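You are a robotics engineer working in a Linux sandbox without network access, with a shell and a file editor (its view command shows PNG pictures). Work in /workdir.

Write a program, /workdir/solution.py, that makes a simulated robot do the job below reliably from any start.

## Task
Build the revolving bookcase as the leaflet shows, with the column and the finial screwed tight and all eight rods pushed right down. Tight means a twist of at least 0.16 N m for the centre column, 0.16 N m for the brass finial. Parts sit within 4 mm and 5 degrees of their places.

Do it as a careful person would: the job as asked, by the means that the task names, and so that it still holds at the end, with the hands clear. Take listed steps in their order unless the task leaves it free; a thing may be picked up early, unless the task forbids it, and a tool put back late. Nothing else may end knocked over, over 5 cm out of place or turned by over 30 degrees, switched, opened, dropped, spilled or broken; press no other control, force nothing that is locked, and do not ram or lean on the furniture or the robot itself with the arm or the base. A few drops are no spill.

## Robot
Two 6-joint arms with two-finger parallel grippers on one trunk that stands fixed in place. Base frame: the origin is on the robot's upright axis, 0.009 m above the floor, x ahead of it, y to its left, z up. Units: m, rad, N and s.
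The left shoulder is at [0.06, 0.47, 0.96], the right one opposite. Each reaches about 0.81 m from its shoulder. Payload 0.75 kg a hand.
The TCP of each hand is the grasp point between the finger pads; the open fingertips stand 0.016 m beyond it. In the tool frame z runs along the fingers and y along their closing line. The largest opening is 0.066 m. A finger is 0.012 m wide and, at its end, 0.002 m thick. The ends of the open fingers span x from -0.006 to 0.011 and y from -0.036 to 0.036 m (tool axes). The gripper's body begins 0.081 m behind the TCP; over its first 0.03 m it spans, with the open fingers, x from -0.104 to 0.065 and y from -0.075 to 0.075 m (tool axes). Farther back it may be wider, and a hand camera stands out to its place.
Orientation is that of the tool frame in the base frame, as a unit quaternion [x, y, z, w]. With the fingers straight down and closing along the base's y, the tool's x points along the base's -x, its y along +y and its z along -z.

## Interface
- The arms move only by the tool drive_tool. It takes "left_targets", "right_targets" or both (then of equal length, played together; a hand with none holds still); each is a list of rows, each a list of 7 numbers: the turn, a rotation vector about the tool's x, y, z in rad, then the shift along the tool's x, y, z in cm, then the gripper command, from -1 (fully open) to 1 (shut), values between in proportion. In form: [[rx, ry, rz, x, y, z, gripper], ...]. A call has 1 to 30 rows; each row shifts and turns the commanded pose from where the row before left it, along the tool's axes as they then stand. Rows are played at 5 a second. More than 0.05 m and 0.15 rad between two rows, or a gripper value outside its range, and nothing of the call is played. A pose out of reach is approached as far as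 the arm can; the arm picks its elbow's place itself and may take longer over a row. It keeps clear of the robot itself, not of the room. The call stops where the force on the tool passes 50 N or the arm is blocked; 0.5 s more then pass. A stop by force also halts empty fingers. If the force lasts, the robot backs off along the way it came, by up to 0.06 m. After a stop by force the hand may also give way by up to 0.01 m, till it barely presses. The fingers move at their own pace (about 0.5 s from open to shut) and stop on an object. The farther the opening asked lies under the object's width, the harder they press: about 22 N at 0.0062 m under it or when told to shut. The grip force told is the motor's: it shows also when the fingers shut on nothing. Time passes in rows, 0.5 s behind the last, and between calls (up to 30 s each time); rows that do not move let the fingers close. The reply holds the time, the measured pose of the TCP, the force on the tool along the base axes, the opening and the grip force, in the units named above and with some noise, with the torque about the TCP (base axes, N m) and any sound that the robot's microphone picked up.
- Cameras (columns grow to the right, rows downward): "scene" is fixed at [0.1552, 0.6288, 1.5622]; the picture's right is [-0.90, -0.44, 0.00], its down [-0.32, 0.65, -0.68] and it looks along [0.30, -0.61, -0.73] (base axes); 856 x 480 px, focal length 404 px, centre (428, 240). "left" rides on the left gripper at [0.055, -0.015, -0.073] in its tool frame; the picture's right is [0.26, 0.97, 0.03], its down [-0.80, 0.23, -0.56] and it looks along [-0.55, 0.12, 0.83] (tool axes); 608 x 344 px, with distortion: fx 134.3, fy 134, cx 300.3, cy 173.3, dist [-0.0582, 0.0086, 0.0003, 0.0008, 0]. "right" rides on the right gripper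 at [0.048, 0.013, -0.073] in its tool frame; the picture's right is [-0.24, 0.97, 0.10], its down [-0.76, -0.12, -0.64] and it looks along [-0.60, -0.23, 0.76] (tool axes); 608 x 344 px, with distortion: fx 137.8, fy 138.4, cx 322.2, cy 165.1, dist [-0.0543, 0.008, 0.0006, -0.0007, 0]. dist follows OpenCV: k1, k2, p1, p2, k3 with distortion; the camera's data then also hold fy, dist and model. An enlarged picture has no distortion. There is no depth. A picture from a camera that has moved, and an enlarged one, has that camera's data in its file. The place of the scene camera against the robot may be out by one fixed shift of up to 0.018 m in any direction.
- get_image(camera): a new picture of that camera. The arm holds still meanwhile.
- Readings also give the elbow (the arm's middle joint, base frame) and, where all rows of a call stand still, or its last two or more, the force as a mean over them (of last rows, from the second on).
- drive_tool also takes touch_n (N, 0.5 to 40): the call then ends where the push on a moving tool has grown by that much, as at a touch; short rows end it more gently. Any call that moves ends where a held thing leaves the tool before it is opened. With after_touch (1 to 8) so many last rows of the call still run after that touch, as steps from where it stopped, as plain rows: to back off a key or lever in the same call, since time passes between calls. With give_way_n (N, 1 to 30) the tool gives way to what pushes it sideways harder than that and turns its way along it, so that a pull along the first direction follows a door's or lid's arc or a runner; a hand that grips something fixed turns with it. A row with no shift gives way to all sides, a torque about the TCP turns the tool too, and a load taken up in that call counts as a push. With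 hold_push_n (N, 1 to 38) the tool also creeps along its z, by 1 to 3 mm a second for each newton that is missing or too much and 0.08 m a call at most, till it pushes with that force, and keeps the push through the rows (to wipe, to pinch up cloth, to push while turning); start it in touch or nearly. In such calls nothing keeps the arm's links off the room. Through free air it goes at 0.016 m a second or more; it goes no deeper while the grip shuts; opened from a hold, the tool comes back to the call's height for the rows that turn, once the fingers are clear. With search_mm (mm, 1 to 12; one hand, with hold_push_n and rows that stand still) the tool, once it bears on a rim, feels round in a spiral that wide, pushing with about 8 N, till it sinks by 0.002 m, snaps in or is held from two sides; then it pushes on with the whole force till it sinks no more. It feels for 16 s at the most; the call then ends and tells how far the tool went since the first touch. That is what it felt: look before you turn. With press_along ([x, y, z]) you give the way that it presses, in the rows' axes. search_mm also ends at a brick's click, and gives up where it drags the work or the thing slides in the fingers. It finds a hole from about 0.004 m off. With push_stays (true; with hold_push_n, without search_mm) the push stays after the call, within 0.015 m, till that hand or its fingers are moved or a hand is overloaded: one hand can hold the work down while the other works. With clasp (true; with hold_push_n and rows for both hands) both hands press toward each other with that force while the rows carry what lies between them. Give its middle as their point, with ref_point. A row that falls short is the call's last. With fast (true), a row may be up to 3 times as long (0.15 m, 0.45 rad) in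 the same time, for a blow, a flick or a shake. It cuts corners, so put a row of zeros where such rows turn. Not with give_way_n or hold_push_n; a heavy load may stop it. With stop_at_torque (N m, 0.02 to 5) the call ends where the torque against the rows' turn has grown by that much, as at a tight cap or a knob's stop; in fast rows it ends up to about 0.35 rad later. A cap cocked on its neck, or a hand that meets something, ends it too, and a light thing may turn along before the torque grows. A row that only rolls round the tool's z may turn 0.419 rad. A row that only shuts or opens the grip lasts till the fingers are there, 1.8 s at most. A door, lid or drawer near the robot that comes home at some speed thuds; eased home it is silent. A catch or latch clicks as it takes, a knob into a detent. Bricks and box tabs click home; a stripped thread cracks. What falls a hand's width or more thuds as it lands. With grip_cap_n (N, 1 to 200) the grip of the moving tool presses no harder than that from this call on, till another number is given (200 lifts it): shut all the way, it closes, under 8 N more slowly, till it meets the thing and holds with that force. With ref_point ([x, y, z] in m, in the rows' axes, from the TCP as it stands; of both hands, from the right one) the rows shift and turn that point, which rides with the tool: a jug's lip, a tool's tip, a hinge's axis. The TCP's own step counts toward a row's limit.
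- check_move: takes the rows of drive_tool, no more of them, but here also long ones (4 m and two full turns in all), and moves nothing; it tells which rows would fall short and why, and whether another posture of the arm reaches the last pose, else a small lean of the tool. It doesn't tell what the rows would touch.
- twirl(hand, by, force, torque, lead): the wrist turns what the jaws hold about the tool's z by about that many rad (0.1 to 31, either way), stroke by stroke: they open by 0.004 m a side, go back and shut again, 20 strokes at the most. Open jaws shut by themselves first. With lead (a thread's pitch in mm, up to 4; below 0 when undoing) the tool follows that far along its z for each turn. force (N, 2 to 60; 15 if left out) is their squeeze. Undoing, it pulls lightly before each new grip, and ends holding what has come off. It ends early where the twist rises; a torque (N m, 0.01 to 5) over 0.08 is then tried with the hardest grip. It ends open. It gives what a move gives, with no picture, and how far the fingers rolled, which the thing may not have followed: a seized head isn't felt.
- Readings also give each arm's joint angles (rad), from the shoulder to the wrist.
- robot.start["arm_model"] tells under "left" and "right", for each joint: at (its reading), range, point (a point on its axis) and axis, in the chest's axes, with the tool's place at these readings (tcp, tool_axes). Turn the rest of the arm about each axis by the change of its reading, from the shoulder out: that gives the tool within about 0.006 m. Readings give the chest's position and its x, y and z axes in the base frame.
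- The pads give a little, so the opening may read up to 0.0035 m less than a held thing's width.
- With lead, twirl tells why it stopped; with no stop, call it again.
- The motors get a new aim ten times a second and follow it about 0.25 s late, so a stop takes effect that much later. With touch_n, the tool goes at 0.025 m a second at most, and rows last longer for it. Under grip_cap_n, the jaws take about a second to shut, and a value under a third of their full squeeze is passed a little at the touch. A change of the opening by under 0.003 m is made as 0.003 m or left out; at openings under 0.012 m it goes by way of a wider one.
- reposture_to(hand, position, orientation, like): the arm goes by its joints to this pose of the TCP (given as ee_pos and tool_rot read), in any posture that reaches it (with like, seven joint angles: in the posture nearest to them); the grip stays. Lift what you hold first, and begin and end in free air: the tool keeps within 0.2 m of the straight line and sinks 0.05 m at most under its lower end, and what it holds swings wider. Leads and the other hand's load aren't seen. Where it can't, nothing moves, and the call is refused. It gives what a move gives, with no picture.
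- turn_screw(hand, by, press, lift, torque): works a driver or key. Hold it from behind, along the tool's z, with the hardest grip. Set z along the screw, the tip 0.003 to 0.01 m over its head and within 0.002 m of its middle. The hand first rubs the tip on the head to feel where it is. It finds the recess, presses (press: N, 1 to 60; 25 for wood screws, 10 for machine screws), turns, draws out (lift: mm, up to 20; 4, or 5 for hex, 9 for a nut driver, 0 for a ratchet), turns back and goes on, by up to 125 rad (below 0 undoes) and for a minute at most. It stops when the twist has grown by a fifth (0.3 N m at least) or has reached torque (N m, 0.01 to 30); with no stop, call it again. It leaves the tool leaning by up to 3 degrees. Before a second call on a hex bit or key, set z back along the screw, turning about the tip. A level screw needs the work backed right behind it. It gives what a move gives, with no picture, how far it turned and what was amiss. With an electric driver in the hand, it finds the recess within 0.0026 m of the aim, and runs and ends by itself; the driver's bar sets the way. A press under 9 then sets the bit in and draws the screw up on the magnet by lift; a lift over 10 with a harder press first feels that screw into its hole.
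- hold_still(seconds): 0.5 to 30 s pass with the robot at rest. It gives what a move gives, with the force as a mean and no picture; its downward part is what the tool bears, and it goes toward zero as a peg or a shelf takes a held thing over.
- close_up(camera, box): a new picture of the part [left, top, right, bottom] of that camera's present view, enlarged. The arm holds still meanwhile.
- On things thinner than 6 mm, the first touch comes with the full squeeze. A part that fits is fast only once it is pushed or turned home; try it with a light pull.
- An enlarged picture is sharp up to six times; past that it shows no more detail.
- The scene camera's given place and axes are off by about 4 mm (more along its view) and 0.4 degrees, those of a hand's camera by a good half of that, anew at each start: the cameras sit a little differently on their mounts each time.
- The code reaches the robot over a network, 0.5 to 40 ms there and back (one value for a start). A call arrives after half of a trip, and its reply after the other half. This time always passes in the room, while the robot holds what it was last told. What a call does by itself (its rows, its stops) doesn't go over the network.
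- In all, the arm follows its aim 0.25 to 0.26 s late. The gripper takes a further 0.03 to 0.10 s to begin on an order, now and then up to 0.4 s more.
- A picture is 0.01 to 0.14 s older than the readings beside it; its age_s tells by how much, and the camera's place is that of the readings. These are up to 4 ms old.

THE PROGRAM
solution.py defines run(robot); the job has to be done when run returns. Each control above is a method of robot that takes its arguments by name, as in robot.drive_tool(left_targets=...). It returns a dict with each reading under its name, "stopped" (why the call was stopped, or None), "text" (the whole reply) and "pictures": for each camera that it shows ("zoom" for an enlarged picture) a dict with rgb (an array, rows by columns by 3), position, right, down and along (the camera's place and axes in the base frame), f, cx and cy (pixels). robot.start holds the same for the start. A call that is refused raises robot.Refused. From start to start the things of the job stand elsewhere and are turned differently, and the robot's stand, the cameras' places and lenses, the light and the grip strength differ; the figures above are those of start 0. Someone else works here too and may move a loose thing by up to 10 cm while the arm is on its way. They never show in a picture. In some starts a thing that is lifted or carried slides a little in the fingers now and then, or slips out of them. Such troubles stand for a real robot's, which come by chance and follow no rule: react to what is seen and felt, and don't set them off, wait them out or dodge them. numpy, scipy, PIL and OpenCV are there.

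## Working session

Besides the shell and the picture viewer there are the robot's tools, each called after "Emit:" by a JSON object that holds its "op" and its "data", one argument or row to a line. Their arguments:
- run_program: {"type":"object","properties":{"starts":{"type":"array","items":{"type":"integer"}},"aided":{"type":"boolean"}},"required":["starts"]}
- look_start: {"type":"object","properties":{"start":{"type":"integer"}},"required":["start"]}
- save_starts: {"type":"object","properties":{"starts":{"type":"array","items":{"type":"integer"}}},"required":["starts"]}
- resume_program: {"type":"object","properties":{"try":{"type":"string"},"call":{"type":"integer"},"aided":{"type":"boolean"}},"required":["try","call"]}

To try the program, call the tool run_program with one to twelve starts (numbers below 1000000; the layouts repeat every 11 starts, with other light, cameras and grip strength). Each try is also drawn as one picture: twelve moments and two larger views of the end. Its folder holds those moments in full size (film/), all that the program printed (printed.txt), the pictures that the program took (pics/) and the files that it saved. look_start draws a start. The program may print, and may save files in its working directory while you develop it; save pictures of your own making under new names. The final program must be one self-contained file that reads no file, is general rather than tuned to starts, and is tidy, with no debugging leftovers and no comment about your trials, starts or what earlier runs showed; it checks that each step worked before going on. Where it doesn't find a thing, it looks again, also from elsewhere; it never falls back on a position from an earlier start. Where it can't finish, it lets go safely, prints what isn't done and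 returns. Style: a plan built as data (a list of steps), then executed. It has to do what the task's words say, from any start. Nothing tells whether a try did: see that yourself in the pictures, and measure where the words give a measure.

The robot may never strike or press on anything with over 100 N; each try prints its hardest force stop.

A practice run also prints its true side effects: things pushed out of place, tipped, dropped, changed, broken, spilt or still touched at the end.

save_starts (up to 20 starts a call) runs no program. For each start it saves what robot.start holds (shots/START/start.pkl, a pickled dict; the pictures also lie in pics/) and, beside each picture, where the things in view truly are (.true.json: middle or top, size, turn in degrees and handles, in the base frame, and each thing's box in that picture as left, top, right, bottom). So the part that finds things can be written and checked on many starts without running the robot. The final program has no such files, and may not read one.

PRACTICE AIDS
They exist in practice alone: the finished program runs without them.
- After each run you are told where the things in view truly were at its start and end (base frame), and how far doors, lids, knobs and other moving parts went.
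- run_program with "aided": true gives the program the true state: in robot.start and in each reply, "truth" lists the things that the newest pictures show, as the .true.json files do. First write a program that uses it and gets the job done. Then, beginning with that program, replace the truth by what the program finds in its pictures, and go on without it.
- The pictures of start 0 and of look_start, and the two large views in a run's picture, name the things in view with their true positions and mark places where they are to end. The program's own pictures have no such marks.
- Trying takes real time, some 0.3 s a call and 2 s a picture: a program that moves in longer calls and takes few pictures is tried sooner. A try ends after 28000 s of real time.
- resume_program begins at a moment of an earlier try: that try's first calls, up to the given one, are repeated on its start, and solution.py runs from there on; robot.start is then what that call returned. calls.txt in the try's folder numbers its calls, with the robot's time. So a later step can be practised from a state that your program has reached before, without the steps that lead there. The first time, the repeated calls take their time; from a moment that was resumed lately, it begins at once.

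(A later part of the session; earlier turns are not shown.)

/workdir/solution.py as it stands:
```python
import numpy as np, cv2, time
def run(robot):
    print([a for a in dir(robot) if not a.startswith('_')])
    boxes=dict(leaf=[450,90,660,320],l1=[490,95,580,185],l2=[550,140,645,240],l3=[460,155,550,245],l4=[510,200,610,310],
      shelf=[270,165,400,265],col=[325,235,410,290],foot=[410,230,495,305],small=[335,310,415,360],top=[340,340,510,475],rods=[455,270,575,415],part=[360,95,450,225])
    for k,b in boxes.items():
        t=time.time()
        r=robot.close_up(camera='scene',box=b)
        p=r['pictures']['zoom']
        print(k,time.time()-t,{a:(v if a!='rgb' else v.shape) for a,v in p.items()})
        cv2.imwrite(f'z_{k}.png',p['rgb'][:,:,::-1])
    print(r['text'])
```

Emit:
{"op": "run_program", "data": {
  "starts": [8],
  "aided": true
}}

```text
start 8: the program ran to its end; ended at 0 s after 12 calls; force stops 0; side effects: none; picture: runs/003_start8/film.png
truly, at the start (base frame, m): bookcase foot middle [0.536, -0.03, 0.784], turned -30.0 degrees; bearing ring middle [0.336, -0.144, 0.745], turned -148.0 degrees; grooved shelf middle [0.346, 0.267, 0.76], turned -90.0 degrees; partition middle [0.523, 0.365, 0.826], turned -88.0 degrees; partition middle [0.571, 0.366, 0.826], turned -88.0 degrees; partition middle [0.527, 0.225, 0.826], turned -88.0 degrees; partition middle [0.575, 0.226, 0.826], turned -88.0 degrees; top board middle [0.328, -0.32, 0.754], turned -86.0 degrees; gallery rod middle [0.498, -0.233, 0.84], turned -77.0 degrees; gallery rod middle [0.543, -0.223, 0.84], turned -77.0 degrees; gallery rod middle [0.509, -0.282, 0.84], turned -77.0 degrees; gallery rod middle [0.554, -0.272, 0.84], turned -77.0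 degrees; gallery rod middle [0.52, -0.331, 0.84], turned -77.0 degrees; gallery rod middle [0.565, -0.321, 0.84], turned -77.0 degrees; gallery rod middle [0.531, -0.379, 0.84], turned -77.0 degrees; gallery rod middle [0.576, -0.369, 0.84], turned -77.0 degrees
truly, at the end (base frame, m): bookcase foot middle [0.536, -0.03, 0.784], turned -30.0 degrees; bearing ring middle [0.336, -0.144, 0.745], turned -148.0 degrees; grooved shelf middle [0.346, 0.267, 0.76], turned -90.0 degrees; partition middle [0.523, 0.365, 0.826], turned -88.0 degrees; partition middle [0.571, 0.366, 0.826], turned -88.0 degrees; partition middle [0.527, 0.225, 0.826], turned -88.0 degrees; partition middle [0.575, 0.226, 0.826], turned -88.0 degrees; top board middle [0.328, -0.32, 0.754], turned -86.0 degrees; gallery rod middle [0.498, -0.233, 0.84], turned -77.0 degrees; gallery rod middle [0.543, -0.223, 0.84], turned -77.0 degrees; gallery rod middle [0.509, -0.282, 0.84], turned -77.0 degrees; gallery rod middle [0.554, -0.272, 0.84], turned -77.0 degrees; gallery rod middle [0.52, -0.331, 0.84], turned -77.0 degrees; gallery rod middle [0.565, -0.321, 0.84], turned -77.0 degrees; gallery rod middle [0.531, -0.379, 0.84], turned -77.0 degrees; gallery rod middle [0.576, -0.369, 0.84], turned -77.0 degrees
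98,  0.    ]), 'down': array([-0.3051, -0.6597, -0.6868]), 'along': array([ 0.2883,  0.6233, -0.7269]), 'f': 2944.9, 'cx': 17.3, 'cy': 453.3, 'age_s': 0.051, 'rgb': (480, 856, 3)}
l4 0.4180130958557129 {'position': array([ 0.1297, -0.7592,  1.7267]), 'right': array([ 0.9076, -0.4198,  0.    ]), 'down': array([-0.3051, -0.6597, -0.6868]), 'along': array([ 0.2883,  0.6233, -0.7269]), 'f': 2409.5, 'cx': -148.0, 'cy': 174.5, 'age_s': 0.047, 'rgb': (480, 856, 3)}
shelf 0.43070411682128906 {'position': array([ 0.1297, -0.7592,  1.7267]), 'right': array([ 0.9076, -0.4198,  0.    ]), 'down': array([-0.3051, -0.6597, -0.6868]), 'along': array([ 0.2883,  0.6233, -0.7269]), 'f': 2650.4, 'cx': 874.4, 'cy': 360.0, 'age_s': 0.044, 'rgb': (480, 856, 3)}
col 0.4232339859008789 {'position': array([ 0.1297, -0.7592,  1.7267]), 'right': array([ 0.9076, -0.4198,  0.    ]), 'down': array([-0.3051, -0.6597, -0.6868]), 'along': array([ 0.2883,  0.6233, -0.7269]), 'f': 4819.0, 'cx': 956.0, 'cy': 43.6, 'age_s': 0.051, 'rgb': (480, 856, 3)}
foot 0.4316108226776123 {'position': array([ 0.1297, -0.7592,  1.7267]), 'right': array([ 0.9076, -0.4198,  0.    ]), 'down': array([-0.3051, -0.6597, -0.6868]), 'along': array([ 0.2883,  0.6233, -0.7269]), 'f': 3533.9, 'cx': 271.2, 'cy': 64.0, 'age_s': 0.038, 'rgb': (480, 856, 3)}
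small 0.43291735649108887 {'position': array([ 0.1297, -0.7592,  1.7267]), 'right': array([ 0.9076, -0.4198,  0.    ]), 'down': array([-0.3051, -0.6597, -0.6868]), 'along': array([ 0.2883,  0.6233, -0.7269]), 'f': 5300.9, 'cx': 936.8, 'cy': -672.0, 'age_s': 0.044, 'rgb': (480, 856, 3)}
top 0.44597935676574707 {'position': array([ 0.1297, -0.7592,  1.7267]), 'right': array([ 0.9076, -0.4198,  0.    ]), 'down': array([-0.3051, -0.6597, -0.6868]), 'along': array([ 0.2883,  0.6233, -0.7269]), 'f': 1963.3, 'cx': 438.7, 'cy': -355.6, 'age_s': 0.041, 'rgb': (480, 856, 3)}
rods 0.4860408306121826 {'position': array([ 0.1297, -0.7592,  1.7267]), 'right': array([ 0.9076, -0.4198,  0.    ]), 'down': array([-0.3051, -0.6597, -0.6868]), 'along': array([ 0.2883,  0.6233, -0.7269]), 'f': 1827.9, 'cx': 140.0, 'cy': -99.3, 'age_s': 0.048, 'rgb': (480, 856, 3)}
part 0.4913480281829834 {'position': array([ 0.1297, -0.7592,  1.7267]), 'right': array([ 0.9076, -0.4198,  0.    ]), 'down': array([-0.3051, -0.6597, -0.6868]), 'along': array([ 0.2883,  0.6233, -0.7269]), 'f': 2038.8, 'cx': 512.9, 'cy': 535.4, 'age_s': 0.035, 'rgb': (480, 856, 3)}
3.69 times; it has an f, cx and cy of its own
```

```bash
cd /workdir && ls runs/003_start8 . && cat > mont.py <<'E'
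import cv2,numpy as np,sys
def mont(files,cols,out,scale=1.0,label=True):
    ims=[cv2.imread(f) if isinstance(f,str) else f for f in files]
    h=max(i.shape[0] for i in ims);w=max(i.shape[1] for i in ims)
    rows=(len(ims)+cols-1)//cols
    M=np.zeros((rows*h,cols*w,3),np.uint8)
    for k,i in enumerate(ims):
        y,x=k//cols*h,k%cols*w
        M[y:y+i.shape[0],x:x+i.shape[1]]=i
        if label and isinstance(files[k],str): cv2.putText(M,'/'.join(files[k].split('/')[-3:])[-44:],(x+4,y+16),0,0.5,(0,255,255),1)
    if scale!=1: M=cv2.resize(M,None,fx=scale,fy=scale,interpolation=cv2.INTER_AREA if scale<1 else cv2.INTER_CUBIC)
    cv2.imwrite(out,M)
if __name__=='__main__':
    mont(sys.argv[3:],int(sys.argv[1]),'/workdir/v/a.png',float(sys.argv[2]))
E
cd runs/003_start8; python3 ../../mont.py 2 1 z_l1.png z_l2.png z_l3.png z_l4.png
```

```text
.:
pics
runs
shots
show_truth.py
solution.py
start0
v

runs/003_start8:
calls.txt
film
film.png
pics
printed.txt
solution.py
z_col.png
z_foot.png
z_l1.png
z_l2.png
z_l3.png
z_l4.png
z_leaf.png
z_part.png
z_rods.png
z_shelf.png
z_small.png
z_top.png
```

View /workdir/v/a.png

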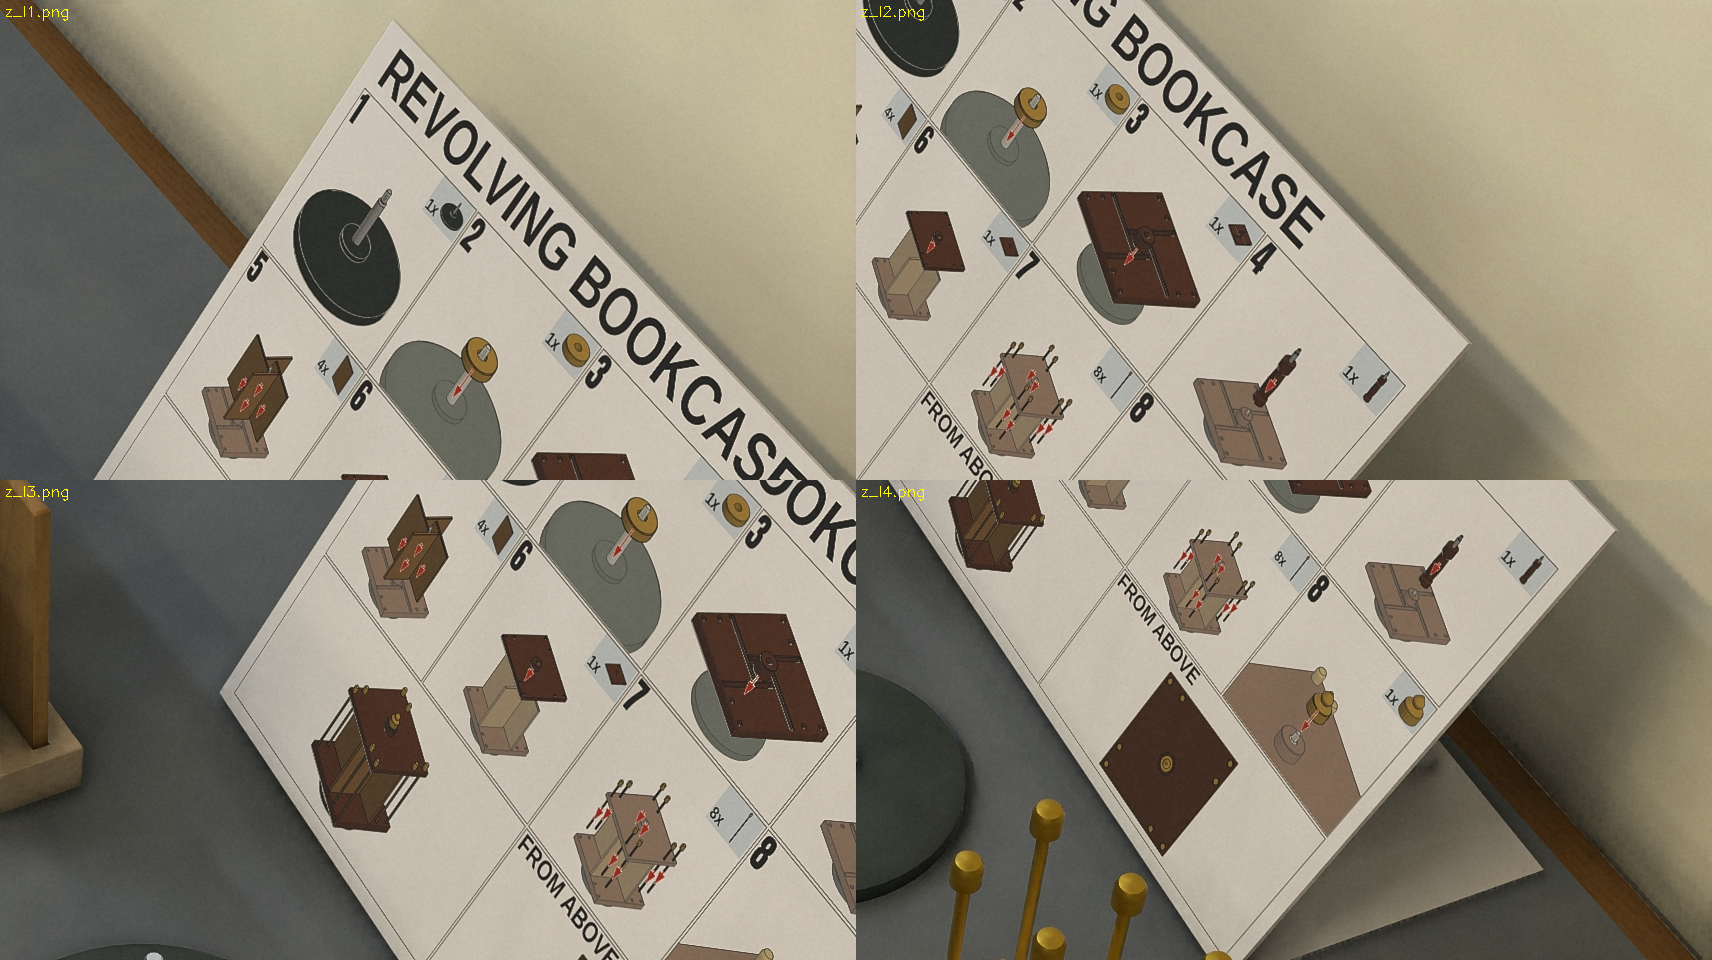

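```bash
cd /workdir/runs/003_start8; python3 ../../mont.py 2 1 z_shelf.png z_col.png z_foot.png z_small.png z_top.png z_rods.png z_part.png z_leaf.png
```

```text
(no output)
```

View /workdir/v/a.png

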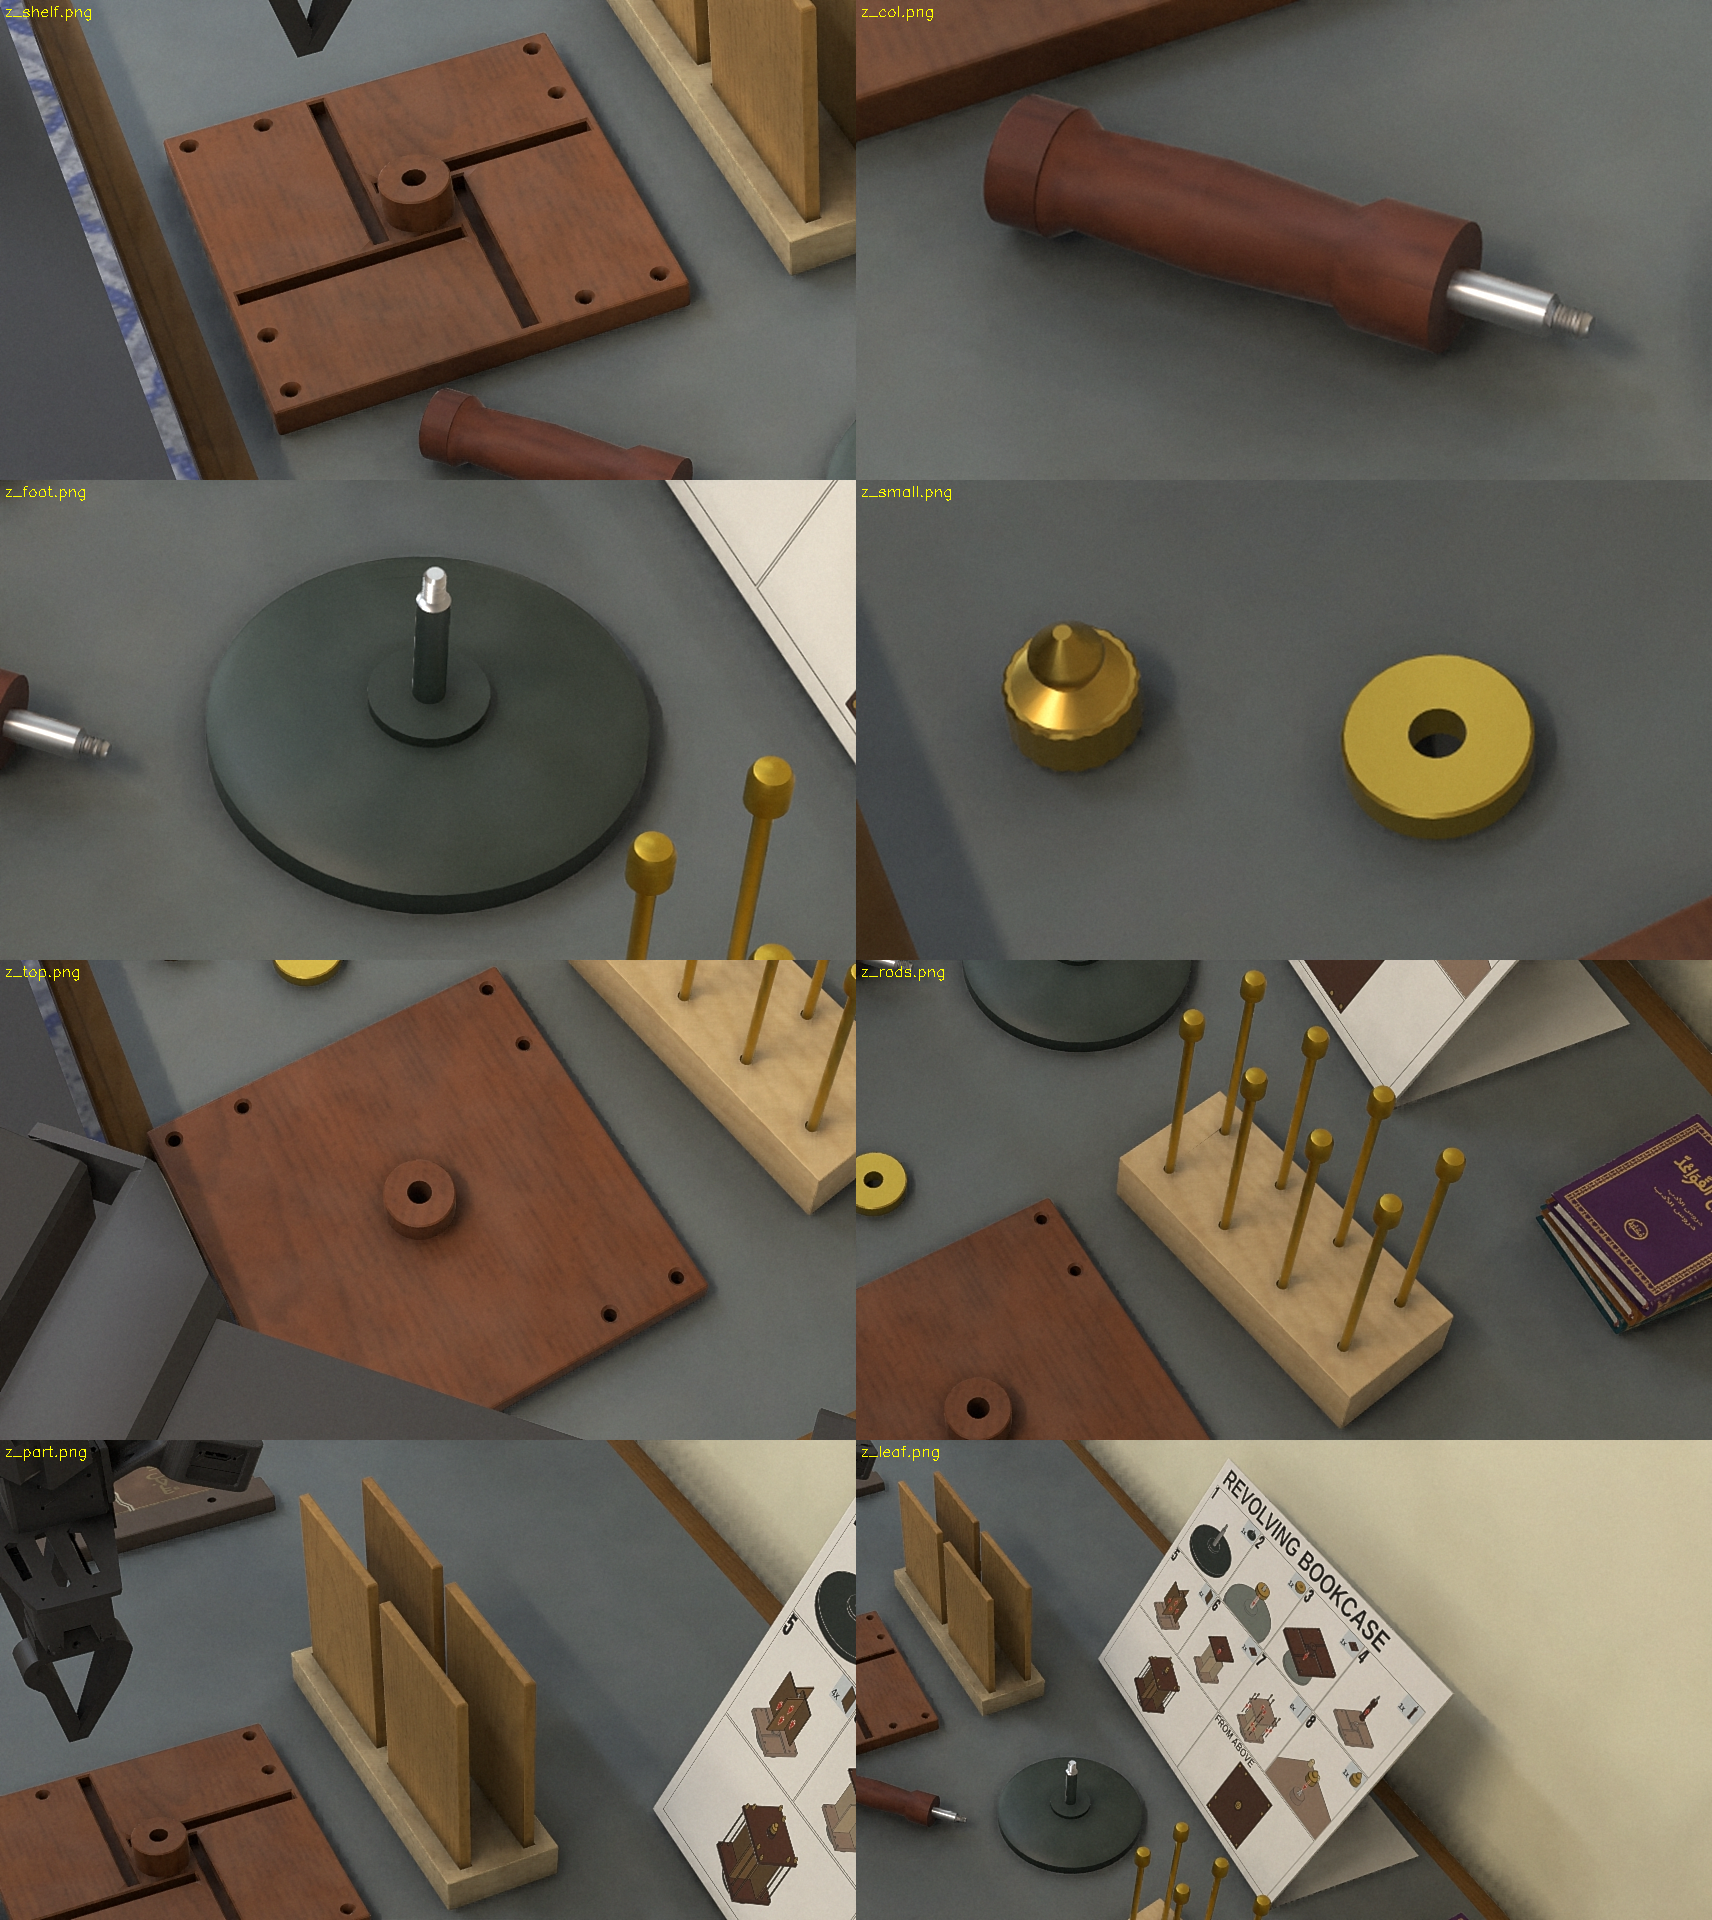

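View /workdir/runs/003_start8/film.png

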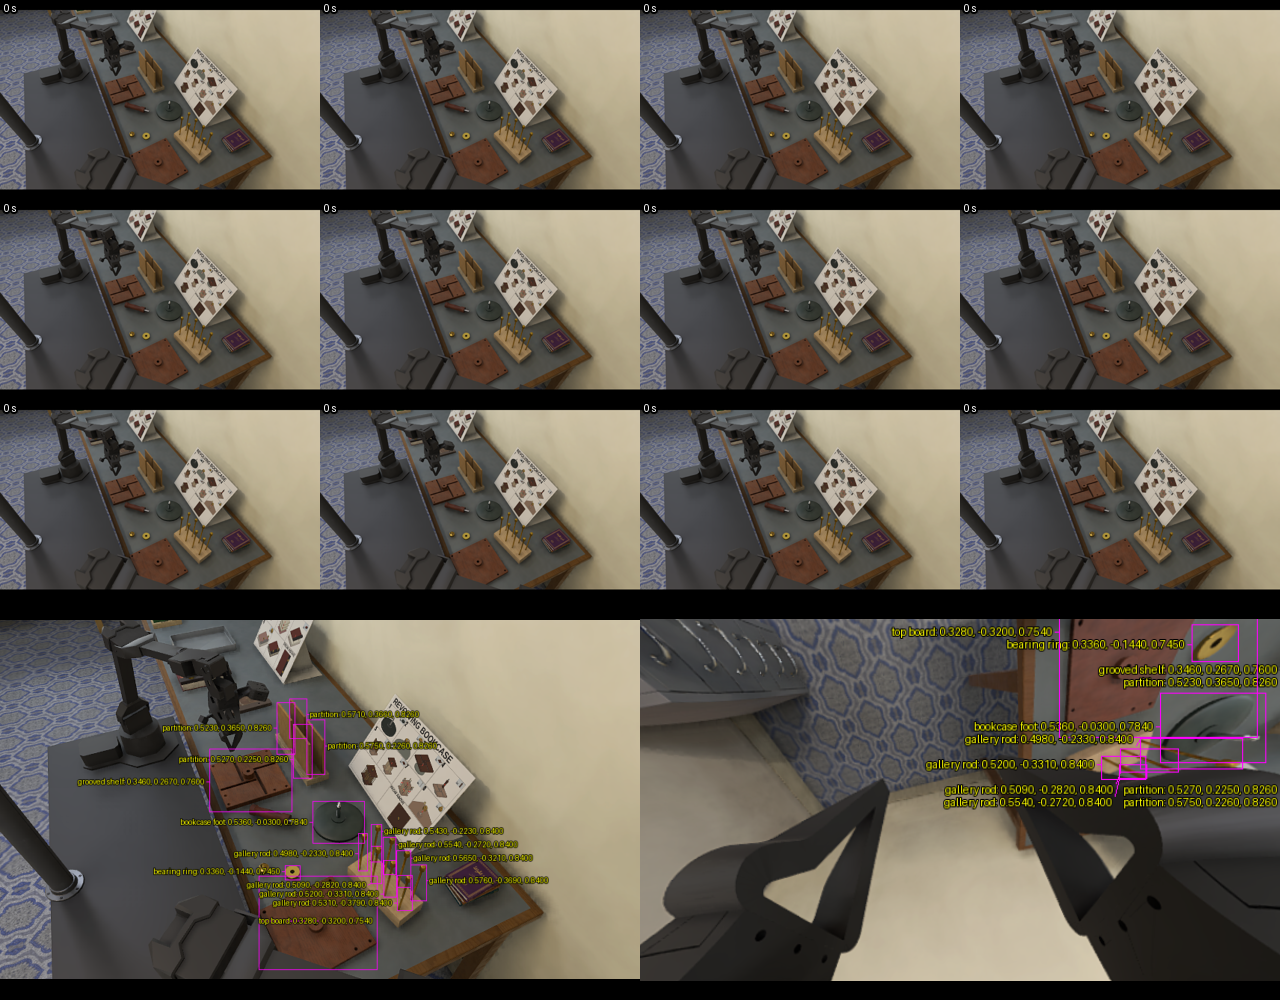

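```bash
cd /workdir && mkdir -p src exp
cat > exp/base0.py <<'E'
import numpy as np, cv2, time, pickle
from scipy.spatial.transform import Rotation as Rot
def rv(v): return Rot.from_rotvec(v).as_matrix()
def lg(R): return Rot.from_matrix(R).as_rotvec()
DOWN=np.diag([-1.,1,-1])
def Rz(a): return rv([0,0,a])
class Arm:
    def __init__(s,robot,h):
        s.r=robot;s.h=h;s.take(robot.start);s.cp=s.p.copy();s.cR=s.R.copy();s.g=-1
    def take(s,r):
        s.last=r;h=s.h
        s.p=np.array(r[h+'_ee_pos']);s.R=Rot.from_quat(r[h+'_tool_rot']).as_matrix();s.q=np.array(r[h+'_joint angles']);s.f=np.array(r[h+'_ft_force'])
    def go(s,p,R=None,step=0.04,**k):
        R=s.cR if R is None else R;p=np.array(p,float)
        w=lg(s.cR.T@R);d=p-s.cp
        n=max(1,int(np.ceil(max(np.linalg.norm(d)/step,np.linalg.norm(w)/0.14))))
        rows=[[*(w/n),*(100*(s.cR@rv(w*i/n)).T@d/n),s.g] for i in range(n)]
        for i in range(0,n,30):
            t=time.time()
            r=s.r.drive_tool(**{s.h+'_targets':[[float(x) for x in a] for a in rows[i:i+30]]},**k);s.take(r)
        s.cp=p;s.cR=R
        print(s.h,'t',r['time'],'real %.2f'%(time.time()-t),'rows',n,'err mm',np.round(1000*(s.p-p),1),'deg',np.round(np.degrees(lg(s.R@R.T)),2),'f',s.f,r['stopped'],list(r['pictures']))
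        return r
E
cat exp/base0.py > solution.py; cat >> solution.py <<'E'
def run(robot):
    L=Arm(robot,'left')
    print(L.p,L.q)
    r=L.go(L.cp);print(r['text'],list(r))
    L.go(L.cp);L.go(L.cp)
    L.go([0.35,0.27,0.92],DOWN)
    L.go(L.cp)
    for ax in range(3):
        for sg in (1,-1):
            for i in range(8):
                L.go(L.cp+sg*0.001*np.eye(3)[ax])
    t=time.time();r=robot.get_image(camera='left');print(time.time()-t,r['text'],list(r))
    for b in ([0,0,608,344],[150,0,450,170],[250,60,350,116],[0,0,200,113]):
        t=time.time();r=robot.close_up(camera='left',box=b);p=r['pictures']['zoom']
        print(time.time()-t,r['text'],list(r),{a:(v if a!='rgb' else v.shape) for a,v in p.items()})
    print(robot.check_move(left_targets=[[0,0,0,-30,-30,0,-1]]))
E
```

```text
(no output)
```

Emit:
{"op": "run_program", "data": {
  "starts": [8]
}}

```text
start 8: the program ran to its end; ended at 39 s after 59 calls; force stops 0; side effects: none; picture: runs/004_start8/film.png
truly, at the start (base frame, m): bookcase foot middle [0.536, -0.03, 0.784], turned -30.0 degrees; bearing ring middle [0.336, -0.144, 0.745], turned -148.0 degrees; grooved shelf middle [0.346, 0.267, 0.76], turned -90.0 degrees; partition middle [0.523, 0.365, 0.826], turned -88.0 degrees; partition middle [0.571, 0.366, 0.826], turned -88.0 degrees; partition middle [0.527, 0.225, 0.826], turned -88.0 degrees; partition middle [0.575, 0.226, 0.826], turned -88.0 degrees; top board middle [0.328, -0.32, 0.754], turned -86.0 degrees; gallery rod middle [0.498, -0.233, 0.84], turned -77.0 degrees; gallery rod middle [0.543, -0.223, 0.84], turned -77.0 degrees; gallery rod middle [0.509, -0.282, 0.84], turned -77.0 degrees; gallery rod middle [0.554, -0.272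, 0.84], turned -77.0 degrees; gallery rod middle [0.52, -0.331, 0.84], turned -77.0 degrees; gallery rod middle [0.565, -0.321, 0.84], turned -77.0 degrees; gallery rod middle [0.531, -0.379, 0.84], turned -77.0 degrees; gallery rod middle [0.576, -0.369, 0.84], turned -77.0 degrees
truly, at the end (base frame, m): bookcase foot middle [0.536, -0.03, 0.784], turned -30.0 degrees; bearing ring middle [0.336, -0.144, 0.745], turned -148.0 degrees; grooved shelf middle [0.346, 0.267, 0.76], turned -90.0 degrees; partition middle [0.523, 0.365, 0.826], turned -88.0 degrees; partition middle [0.571, 0.366, 0.826], turned -88.0 degrees; partition middle [0.527, 0.225, 0.826], turned -88.0 degrees; partition middle [0.575, 0.226, 0.826], turned -88.0 degrees; top board middle [0.328, -0.32, 0.754], turned -86.0 degrees; gallery rod middle [0.498, -0.233, 0.84], turned -77.0 degrees; gallery rod middle [0.543, -0.223, 0.84], turned -77.0 degrees; gallery rod middle [0.509, -0.282, 0.84], turned -77.0 degrees; gallery rod middle [0.554, -0.272, 0.84], turned -77.0 degrees; gallery rod middle [0.52, -0.331, 0.84], turned -77.0 degrees; gallery rod middle [0.565, -0.321, 0.84], turned -77.0 degrees; gallery rod middle [0.531, -0.379, 0.84], turned -77.0 degrees; gallery rod middle [0.576, -0.369, 0.84], turned -77.0 degrees
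eal 0.56 rows 1 err mm [-0.7  0.3 -3.8] deg [0.23 0.8  0.11] f [ 2.1 -0.5 -1.1] None []
left t 37.1 real 0.39 rows 1 err mm [-0.5 -0.1 -2.8] deg [0.23 0.57 0.11] f [ 2.2 -0.6  0.5] None []
left t 37.8 real 0.38 rows 1 err mm [ 0.  -0.4 -1.9] deg [0.11 0.46 0.11] f [ 0.4 -1.5  0.2] None []
left t 38.6 real 0.39 rows 1 err mm [ 0.1 -0.9 -0.7] deg [0.   0.46 0.23] f [ 2.1 -1.8  0. ] None []
left t 39.3 real 0.38 rows 1 err mm [ 0.4 -1.1  0.3] deg [-0.11  0.46  0.23] f [ 2.5 -2.1  1. ] None []
0.45375895500183105 taken ['stopped', 'text', 'taken', 'pictures']
0.39119982719421387 0.92 times; it has an f, cx and cy of its own ['stopped', 'text', '0.92 times; it has an f, cx and cy of its own', 'pictures'] {'position': array([0.3036, 0.2513, 0.9961]), 'right': array([-0.3545,  0.935 , -0.0104]), 'down': array([0.7016, 0.2733, 0.658 ]), 'along': array([ 0.6182,  0.2259, -0.7529]), 'f': 160.4, 'cx': 304.3, 'cy': 162.4, 'age_s': 0.046, 'rgb': (346, 608, 3)}
0.31884193420410156 1.81 times; it has an f, cx and cy of its own ['stopped', 'text', '1.81 times; it has an f, cx and cy of its own', 'pictures'] {'position': array([0.3036, 0.2513, 0.9961]), 'right': array([-0.3545,  0.935 , -0.0105]), 'down': array([0.7015, 0.2733, 0.6581]), 'along': array([ 0.6182,  0.2259, -0.7529]), 'f': 315.3, 'cx': 315.1, 'cy': 330.9, 'age_s': 0.023, 'rgb': (346, 608, 3)}
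0.3129570484161377 5.74 times; it has an f, cx and cy of its own ['stopped', 'text', '5.74 times; it has an f, cx and cy of its own', 'pictures'] {'position': array([0.3037, 0.2513, 0.9961]), 'right': array([-0.3545,  0.935 , -0.0107]), 'down': array([0.7014, 0.2734, 0.6582]), 'along': array([ 0.6184,  0.2258, -0.7528]), 'f': 1001.8, 'cx': 339.8, 'cy': 617.3, 'age_s': 0.043, 'rgb': (346, 608, 3)}
0.30832529067993164 2.69 times; it has an f, cx and cy of its own ['stopped', 'text', '2.69 times; it has an f, cx and cy of its own', 'pictures'] {'position': array([0.3037, 0.2513, 0.9961]), 'right': array([-0.3545,  0.935 , -0.0107]), 'down': array([0.7014, 0.2734, 0.6582]), 'along': array([ 0.6184,  0.2258, -0.7528]), 'f': 469.7, 'cx': 889.4, 'cy': 486.1, 'age_s': 0.053, 'rgb': (346, 608, 3)}
{'stopped': None, 'text': 'left hand would fall short: row 1 (row 1: the arm is stretched; short by 0.193 m and 0.0 rad; no clear posture reaches the last pose from here)', 'left hand would fall short': 'row 1 (row 1: the arm is stretched; short by 0.193 m and 0.0 rad; no clear posture reaches the last pose from here)', 'pictures': {}}
```

```bash
cd /workdir; cat runs/004*/printed.txt | cut -c1-420; ls runs/004*/pics | tail; head -5 runs/004*/calls.txt
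```

```text
[0.2748 0.0946 1.0678] [1.052 0.267 0.    1.19  0.    1.696 1.051]
left t 0.8 real 0.44 rows 1 err mm [0.1 0.3 0. ] deg [ 0.11  0.   -0.  ] f [-0.4  2.8 -1.9] None []
time: 0.8
left_ee_pos: [0.2749, 0.0949, 1.0678]
left_tool_rot: [0.0, 1.0, 0.006, -0.003]
left_ft_force: [-0.4, 2.8, -1.9]
left_mean force: [-0.95, 1.98, -1.59]
left_wrist_torque: [-0.1, -0.06, 0.01]
left_gripper_width: 0.0661
left_grasp_force: 0.0
left_joint angles: [1.052, 0.267, 0.0, 1.19, 0.0, 1.696, 1.051]
left_elbow: [0.1279, 0.351, 1.2341]
right_ee_pos: [0.3113, -0.7336, 1.0881]
right_tool_rot: [0.0, 1.0, 0.008, -0.008]
right_ft_force: [-0.1, 1.2, 0.2]
right_mean force: [0.11, -0.03, -0.22]
right_wrist_torque: [0.09, 0.02, -0.02]
right_gripper_width: 0.0661
right_grasp_force: 0.1
right_joint angles: [-0.808, 0.037, 0.0, 1.435, -0.002, 1.693, -0.81]
right_elbow: [0.1089, -0.521, 1.258]
left joints allow a turn about the tool's z of: [4.014, -1.92]
chest position: [0.0001, 0.0001, 0.9599]
chest axes: [[1.0, 0.0, 0.0], [0.0, 1.0, 0.0], [0.0, 0.0, 1.0]] ['stopped', 'text', 'time', 'left_ee_pos', 'left_tool_rot', 'left_ft_force', 'left_mean force', 'left_wrist_torque', 'left_gripper_width', 'left_grasp_force', 'left_joint angles', 'left_elbow', 'right_ee_pos', 'right_tool_rot', 'right_ft_force', 'right_mean force', 'right_wrist_torque', 'right_gripper_width', 'right_grasp_force', 'right_joint angles', 'r
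left t 1.5 real 0.39 rows 1 err mm [0.1 0.3 0. ] deg [ 0.11  0.   -0.  ] f [-1.   3.5 -1.7] None []
left t 2.2 real 0.38 rows 1 err mm [0.1 0.3 0. ] deg [ 0.11  0.   -0.  ] f [-1.3  3.1 -2.4] None []
left t 4.1 real 1.04 rows 7 err mm [-1.4 -4.5 -2.4] deg [0.57 1.03 0.23] f [ 3.2 -2.  -1.7] None []
left t 4.8 real 0.38 rows 1 err mm [-0.9 -4.  -2.9] deg [0.46 0.92 0.23] f [ 3.3 -1.7  0.2] None []
left t 5.5 real 0.38 rows 1 err mm [-1.3 -2.4 -3. ] deg [0.46 0.92 0.11] f [ 2.1 -2.6 -0.3] None []
left t 6.3 real 0.53 rows 1 err mm [-1.8 -2.4 -3. ] deg [0.46 0.8  0.11] f [ 3.  -1.5 -0.4] None []
left t 7.0 real 0.35 rows 1 err mm [-2.  -2.2 -3.1] deg [0.34 0.69 0.11] f [ 1.7 -1.1  0.1] None []
left t 7.7 real 0.34 rows 1 err mm [-2.1 -1.2 -3.2] deg [0.34 0.69 0.11] f [ 1.6 -0.4  0.2] None []
left t 8.4 real 0.35 rows 1 err mm [-2.6 -0.2 -3. ] deg [0.34 0.69 0.23] f [ 0.4 -0.1 -0.8] None []
left t 9.1 real 0.36 rows 1 err mm [-3.4  0.2 -3. ] deg [0.34 0.69 0.23] f [-0.4 -0.5 -0.8] None []
left t 9.8 real 0.37 rows 1 err mm [-3.2  0.4 -2.7] deg [0.34 0.57 0.23] f [-0.8 -0.3 -1.2] None []
left t 10.6 real 0.37 rows 1 err mm [-4.2  0.4 -2.6] deg [0.34 0.57 0.23] f [-2.   1.2 -0.1] None []
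left t 11.3 real 0.56 rows 1 err mm [-3.2  0.4 -2.6] deg [0.34 0.57 0.23] f [-1.   0.6 -0.6] None []
left t 12.0 real 0.36 rows 1 err mm [-2.2  0.4 -2.6] deg [0.34 0.57 0.23] f [0.4 0.5 0.5] None []
left t 12.7 real 0.36 rows 1 err mm [-1.1  0.3 -2.6] deg [0.23 0.57 0.23] f [ 1.2 -0.7 -0.1] None []
left t 13.4 real 0.35 rows 1 err mm [-0.1  0.  -2.6] deg [0.23 0.57 0.23] f [ 2.1 -1.5  0.4] None []
left t 14.2 real 0.40 rows 1 err mm [ 0.   0.  -3.2] deg [0.34 0.57 0.23] f [ 2.1 -2.  -0.1] None []
left t 14.9 real 0.36 rows 1 err mm [ 0.4  0.1 -4. ] deg [0.34 0.69 0.11] f [ 1.3 -1.8  0.1] None []
left t 15.6 real 0.36 rows 1 err mm [ 0.6  0.4 -5.1] deg [0.46 0.8  0.11] f [ 2.6 -2.9  0.3] None []
left t 16.3 real 0.58 rows 1 err mm [ 0.4  0.4 -5.6] deg [0.46 0.92 0.11] f [ 3.3 -1.3  0.2] None []
left t 17.0 real 0.38 rows 1 err mm [ 0.4 -0.6 -5.6] deg [0.46 0.92 0.11] f [ 2.9 -1.9 -0.9] None []
left t 17.7 real 0.36 rows 1 err mm [ 0.4 -1.6 -5.6] deg [0.46 0.92 0.11] f [ 2.2 -2.  -0.2] None []
left t 18.5 real 0.39 rows 1 err mm [-0.4 -1.1 -5.6] deg [0.46 0.92 0.23] f [ 2.5 -2.1 -1.1] None []
left t 19.2 real 0.37 rows 1 err mm [-0.3 -1.  -6.1] deg [0.46 0.92 0.23] f [ 2.8 -1.8 -0.5] None []
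left t 19.9 real 0.39 rows 1 err mm [-1.3 -1.1 -6.3] deg [0.46 0.92 0.23] f [ 2.3 -1.5 -0.1] None []
left t 20.6 real 0.38 rows 1 err mm [-0.6 -1.1 -6.3] deg [0.46 0.92 0.23] f [ 1.6 -1.7 -0.3] None []
left t 21.3 real 0.56 rows 1 err mm [-0.9 -1.9 -6.2] deg [0.46 0.92 0.23] f [ 3.7 -2.1 -0.4] None []
left t 22.1 real 0.40 rows 1 err mm [-0.9 -1.8 -6.1] deg [0.46 0.92 0.23] f [ 3.7 -2.2 -0.2] None []
left t 22.8 real 0.35 rows 1 err mm [-1.1 -0.7 -5.7] deg [0.46 0.92 0.23] f [ 2.7 -2.1  0.8] None []
left t 23.5 real 0.36 rows 1 err mm [-1.   0.2 -5.7] deg [0.46 0.92 0.23] f [ 2.2 -1.3 -0.6] None []
left t 24.2 real 0.37 rows 1 err mm [-1.5  0.3 -5.6] deg [0.46 0.92 0.23] f [ 1.7 -1.2 -0.9] None []
left t 24.9 real 0.39 rows 1 err mm [-1.5  1.2 -5.6] deg [0.46 0.92 0.23] f [ 0.9 -0.3 -0.5] None []
left t 25.6 real 0.37 rows 1 err mm [-2.1  1.5 -5.6] deg [0.46 0.92 0.23] f [-0.5  0.6 -0.8] None []
left t 26.4 real 0.54 rows 1 err mm [-2.4  2.  -5.6] deg [0.46 0.92 0.23] f [-0.5 -0.5 -1.1] None []
left t 27.1 real 0.40 rows 1 err mm [-3.1  2.  -5.6] deg [0.46 0.92 0.11] f [-0.3  0.4 -0.8] None []
left t 27.8 real 0.41 rows 1 err mm [-3.3  2.5 -5.5] deg [0.46 0.8  0.11] f [ 0.   0.7 -1.2] None []
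left t 28.5 real 0.37 rows 1 err mm [-2.8  2.1 -6. ] deg [0.34 0.69 0.11] f [-0.3  1.  -2.5] None []
left t 29.2 real 0.39 rows 1 err mm [-2.4  2.1 -6.2] deg [0.34 0.69 0.11] f [-1.4  1.1 -1.6] None []
left t 29.9 real 0.37 rows 1 err mm [-1.9  1.7 -6.4] deg [0.34 0.69 0.11] f [-1.4  1.5 -2.4] None []
left t 30.7 real 0.37 rows 1 err mm [-1.8  1.7 -6.1] deg [0.34 0.8  0.11] f [-0.6  1.5 -1.8] None []
left t 31.4 real 0.51 rows 1 err mm [-1.8  1.7 -7.1] deg [0.34 0.8  0.11] f [-0.7  0.2 -2. ] None []
left t 32.1 real 0.37 rows 1 err mm [-2.3  1.9 -8. ] deg [0.46 1.03 0.11] f [-0.1  0.1 -1.7] None []
left t 32.8 real 0.36 rows 1 err mm [-2.4  2.  -8.4] deg [0.46 1.15 0.11] f [-0.5 -0.1 -2.2] None []
left t 33.5 real 0.41 rows 1 err mm [-1.5  1.4 -7.7] deg [0.46 1.03 0.11] f [ 1.  -0.4 -1.9] None []
left t 34.2 real 0.37 rows 1 err mm [-1.5  1.3 -6.7] deg [0.46 1.03 0.11] f [ 1.3 -0.6 -1.5] None []
left t 35.0 real 0.37 rows 1 err mm [-1.5  1.2 -5.7] deg [0.46 1.03 0.11] f [ 1.6 -0.7 -1. ] None []
left t 35.7 real 0.38 rows 1 err mm [-1.2  0.9 -4.7] deg [0.34 0.92 0.11] f [ 1.3 -0.9 -0.6] None []
left t 36.4 real 0.56 rows 1 err mm [-0.7  0.3 -3.8] deg [0.23 0.8  0.11] f [ 2.1 -0.5 -1.1] None []
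left t 37.1 real 0.39 rows 1 err mm [-0.5 -0.1 -2.8] deg [0.23 0.57 0.11] f [ 2.2 -0.6  0.5] None []
left t 37.8 real 0.38 rows 1 err mm [ 0.  -0.4 -1.9] deg [0.11 0.46 0.11] f [ 0.4 -1.5  0.2] None []
left t 38.6 real 0.39 rows 1 err mm [ 0.1 -0.9 -0.7] deg [0.   0.46 0.23] f [ 2.1 -1.8  0. ] None []
left t 39.3 real 0.38 rows 1 err mm [ 0.4 -1.1  0.3] deg [-0.11  0.46  0.23] f [ 2.5 -2.1  1. ] None []
0.45375895500183105 taken ['stopped', 'text', 'taken', 'pictures']
0.39119982719421387 0.92 times; it has an f, cx and cy of its own ['stopped', 'text', '0.92 times; it has an f, cx and cy of its own', 'pictures'] {'position': array([0.3036, 0.2513, 0.9961]), 'right': array([-0.3545,  0.935 , -0.0104]), 'down': array([0.7016, 0.2733, 0.658 ]), 'along': array([ 0.6182,  0.2259, -0.7529]), 'f': 160.4, 'cx': 304.3, 'cy': 162.4, 'age_s': 0.046, 'rgb': (346, 608, 3)}
0.31884193420410156 1.81 times; it has an f, cx and cy of its own ['stopped', 'text', '1.81 times; it has an f, cx and cy of its own', 'pictures'] {'position': array([0.3036, 0.2513, 0.9961]), 'right': array([-0.3545,  0.935 , -0.0105]), 'down': array([0.7015, 0.2733, 0.6581]), 'along': array([ 0.6182,  0.2259, -0.7529]), 'f': 315.3, 'cx': 315.1, 'cy': 330.9, 'age_s': 0.023, 'rgb': (346, 608, 3)}
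0.3129570484161377 5.74 times; it has an f, cx and cy of its own ['stopped', 'text', '5.74 times; it has an f, cx and cy of its own', 'pictures'] {'position': array([0.3037, 0.2513, 0.9961]), 'right': array([-0.3545,  0.935 , -0.0107]), 'down': array([0.7014, 0.2734, 0.6582]), 'along': array([ 0.6184,  0.2258, -0.7528]), 'f': 1001.8, 'cx': 339.8, 'cy': 617.3, 'age_s': 0.043, 'rgb': (346, 608, 3)}
0.30832529067993164 2.69 times; it has an f, cx and cy of its own ['stopped', 'text', '2.69 times; it has an f, cx and cy of its own', 'pictures'] {'position': array([0.3037, 0.2513, 0.9961]), 'right': array([-0.3545,  0.935 , -0.0107]), 'down': array([0.7014, 0.2734, 0.6582]), 'along': array([ 0.6184,  0.2258, -0.7528]), 'f': 469.7, 'cx': 889.4, 'cy': 486.1, 'age_s': 0.053, 'rgb': (346, 608, 3)}
{'stopped': None, 'text': 'left hand would fall short: row 1 (row 1: the arm is stretched; short by 0.193 m and 0.0 rad; no clear posture reaches the last pose from here)', 'left hand would fall short': 'row 1 (row 1: the arm is stretched; short by 0.193 m and 0.0 rad; no clear posture reaches the last pose from here)', 'pictures': {}}
061_left.json
061_left.png
062_zoom.json
062_zoom.png
063_zoom.json
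063_zoom.png
064_zoom.json
064_zoom.png
065_zoom.json
065_zoom.png
1 0.8 s drive_tool
2 1.5 s drive_tool
3 2.2 s drive_tool
4 4.1 s drive_tool
5 4.8 s drive_tool
```

```bash
cd /workdir; python3 mont.py 2 1.3 runs/004*/pics/06[1-4]*.png
```

```text
(no output)
```

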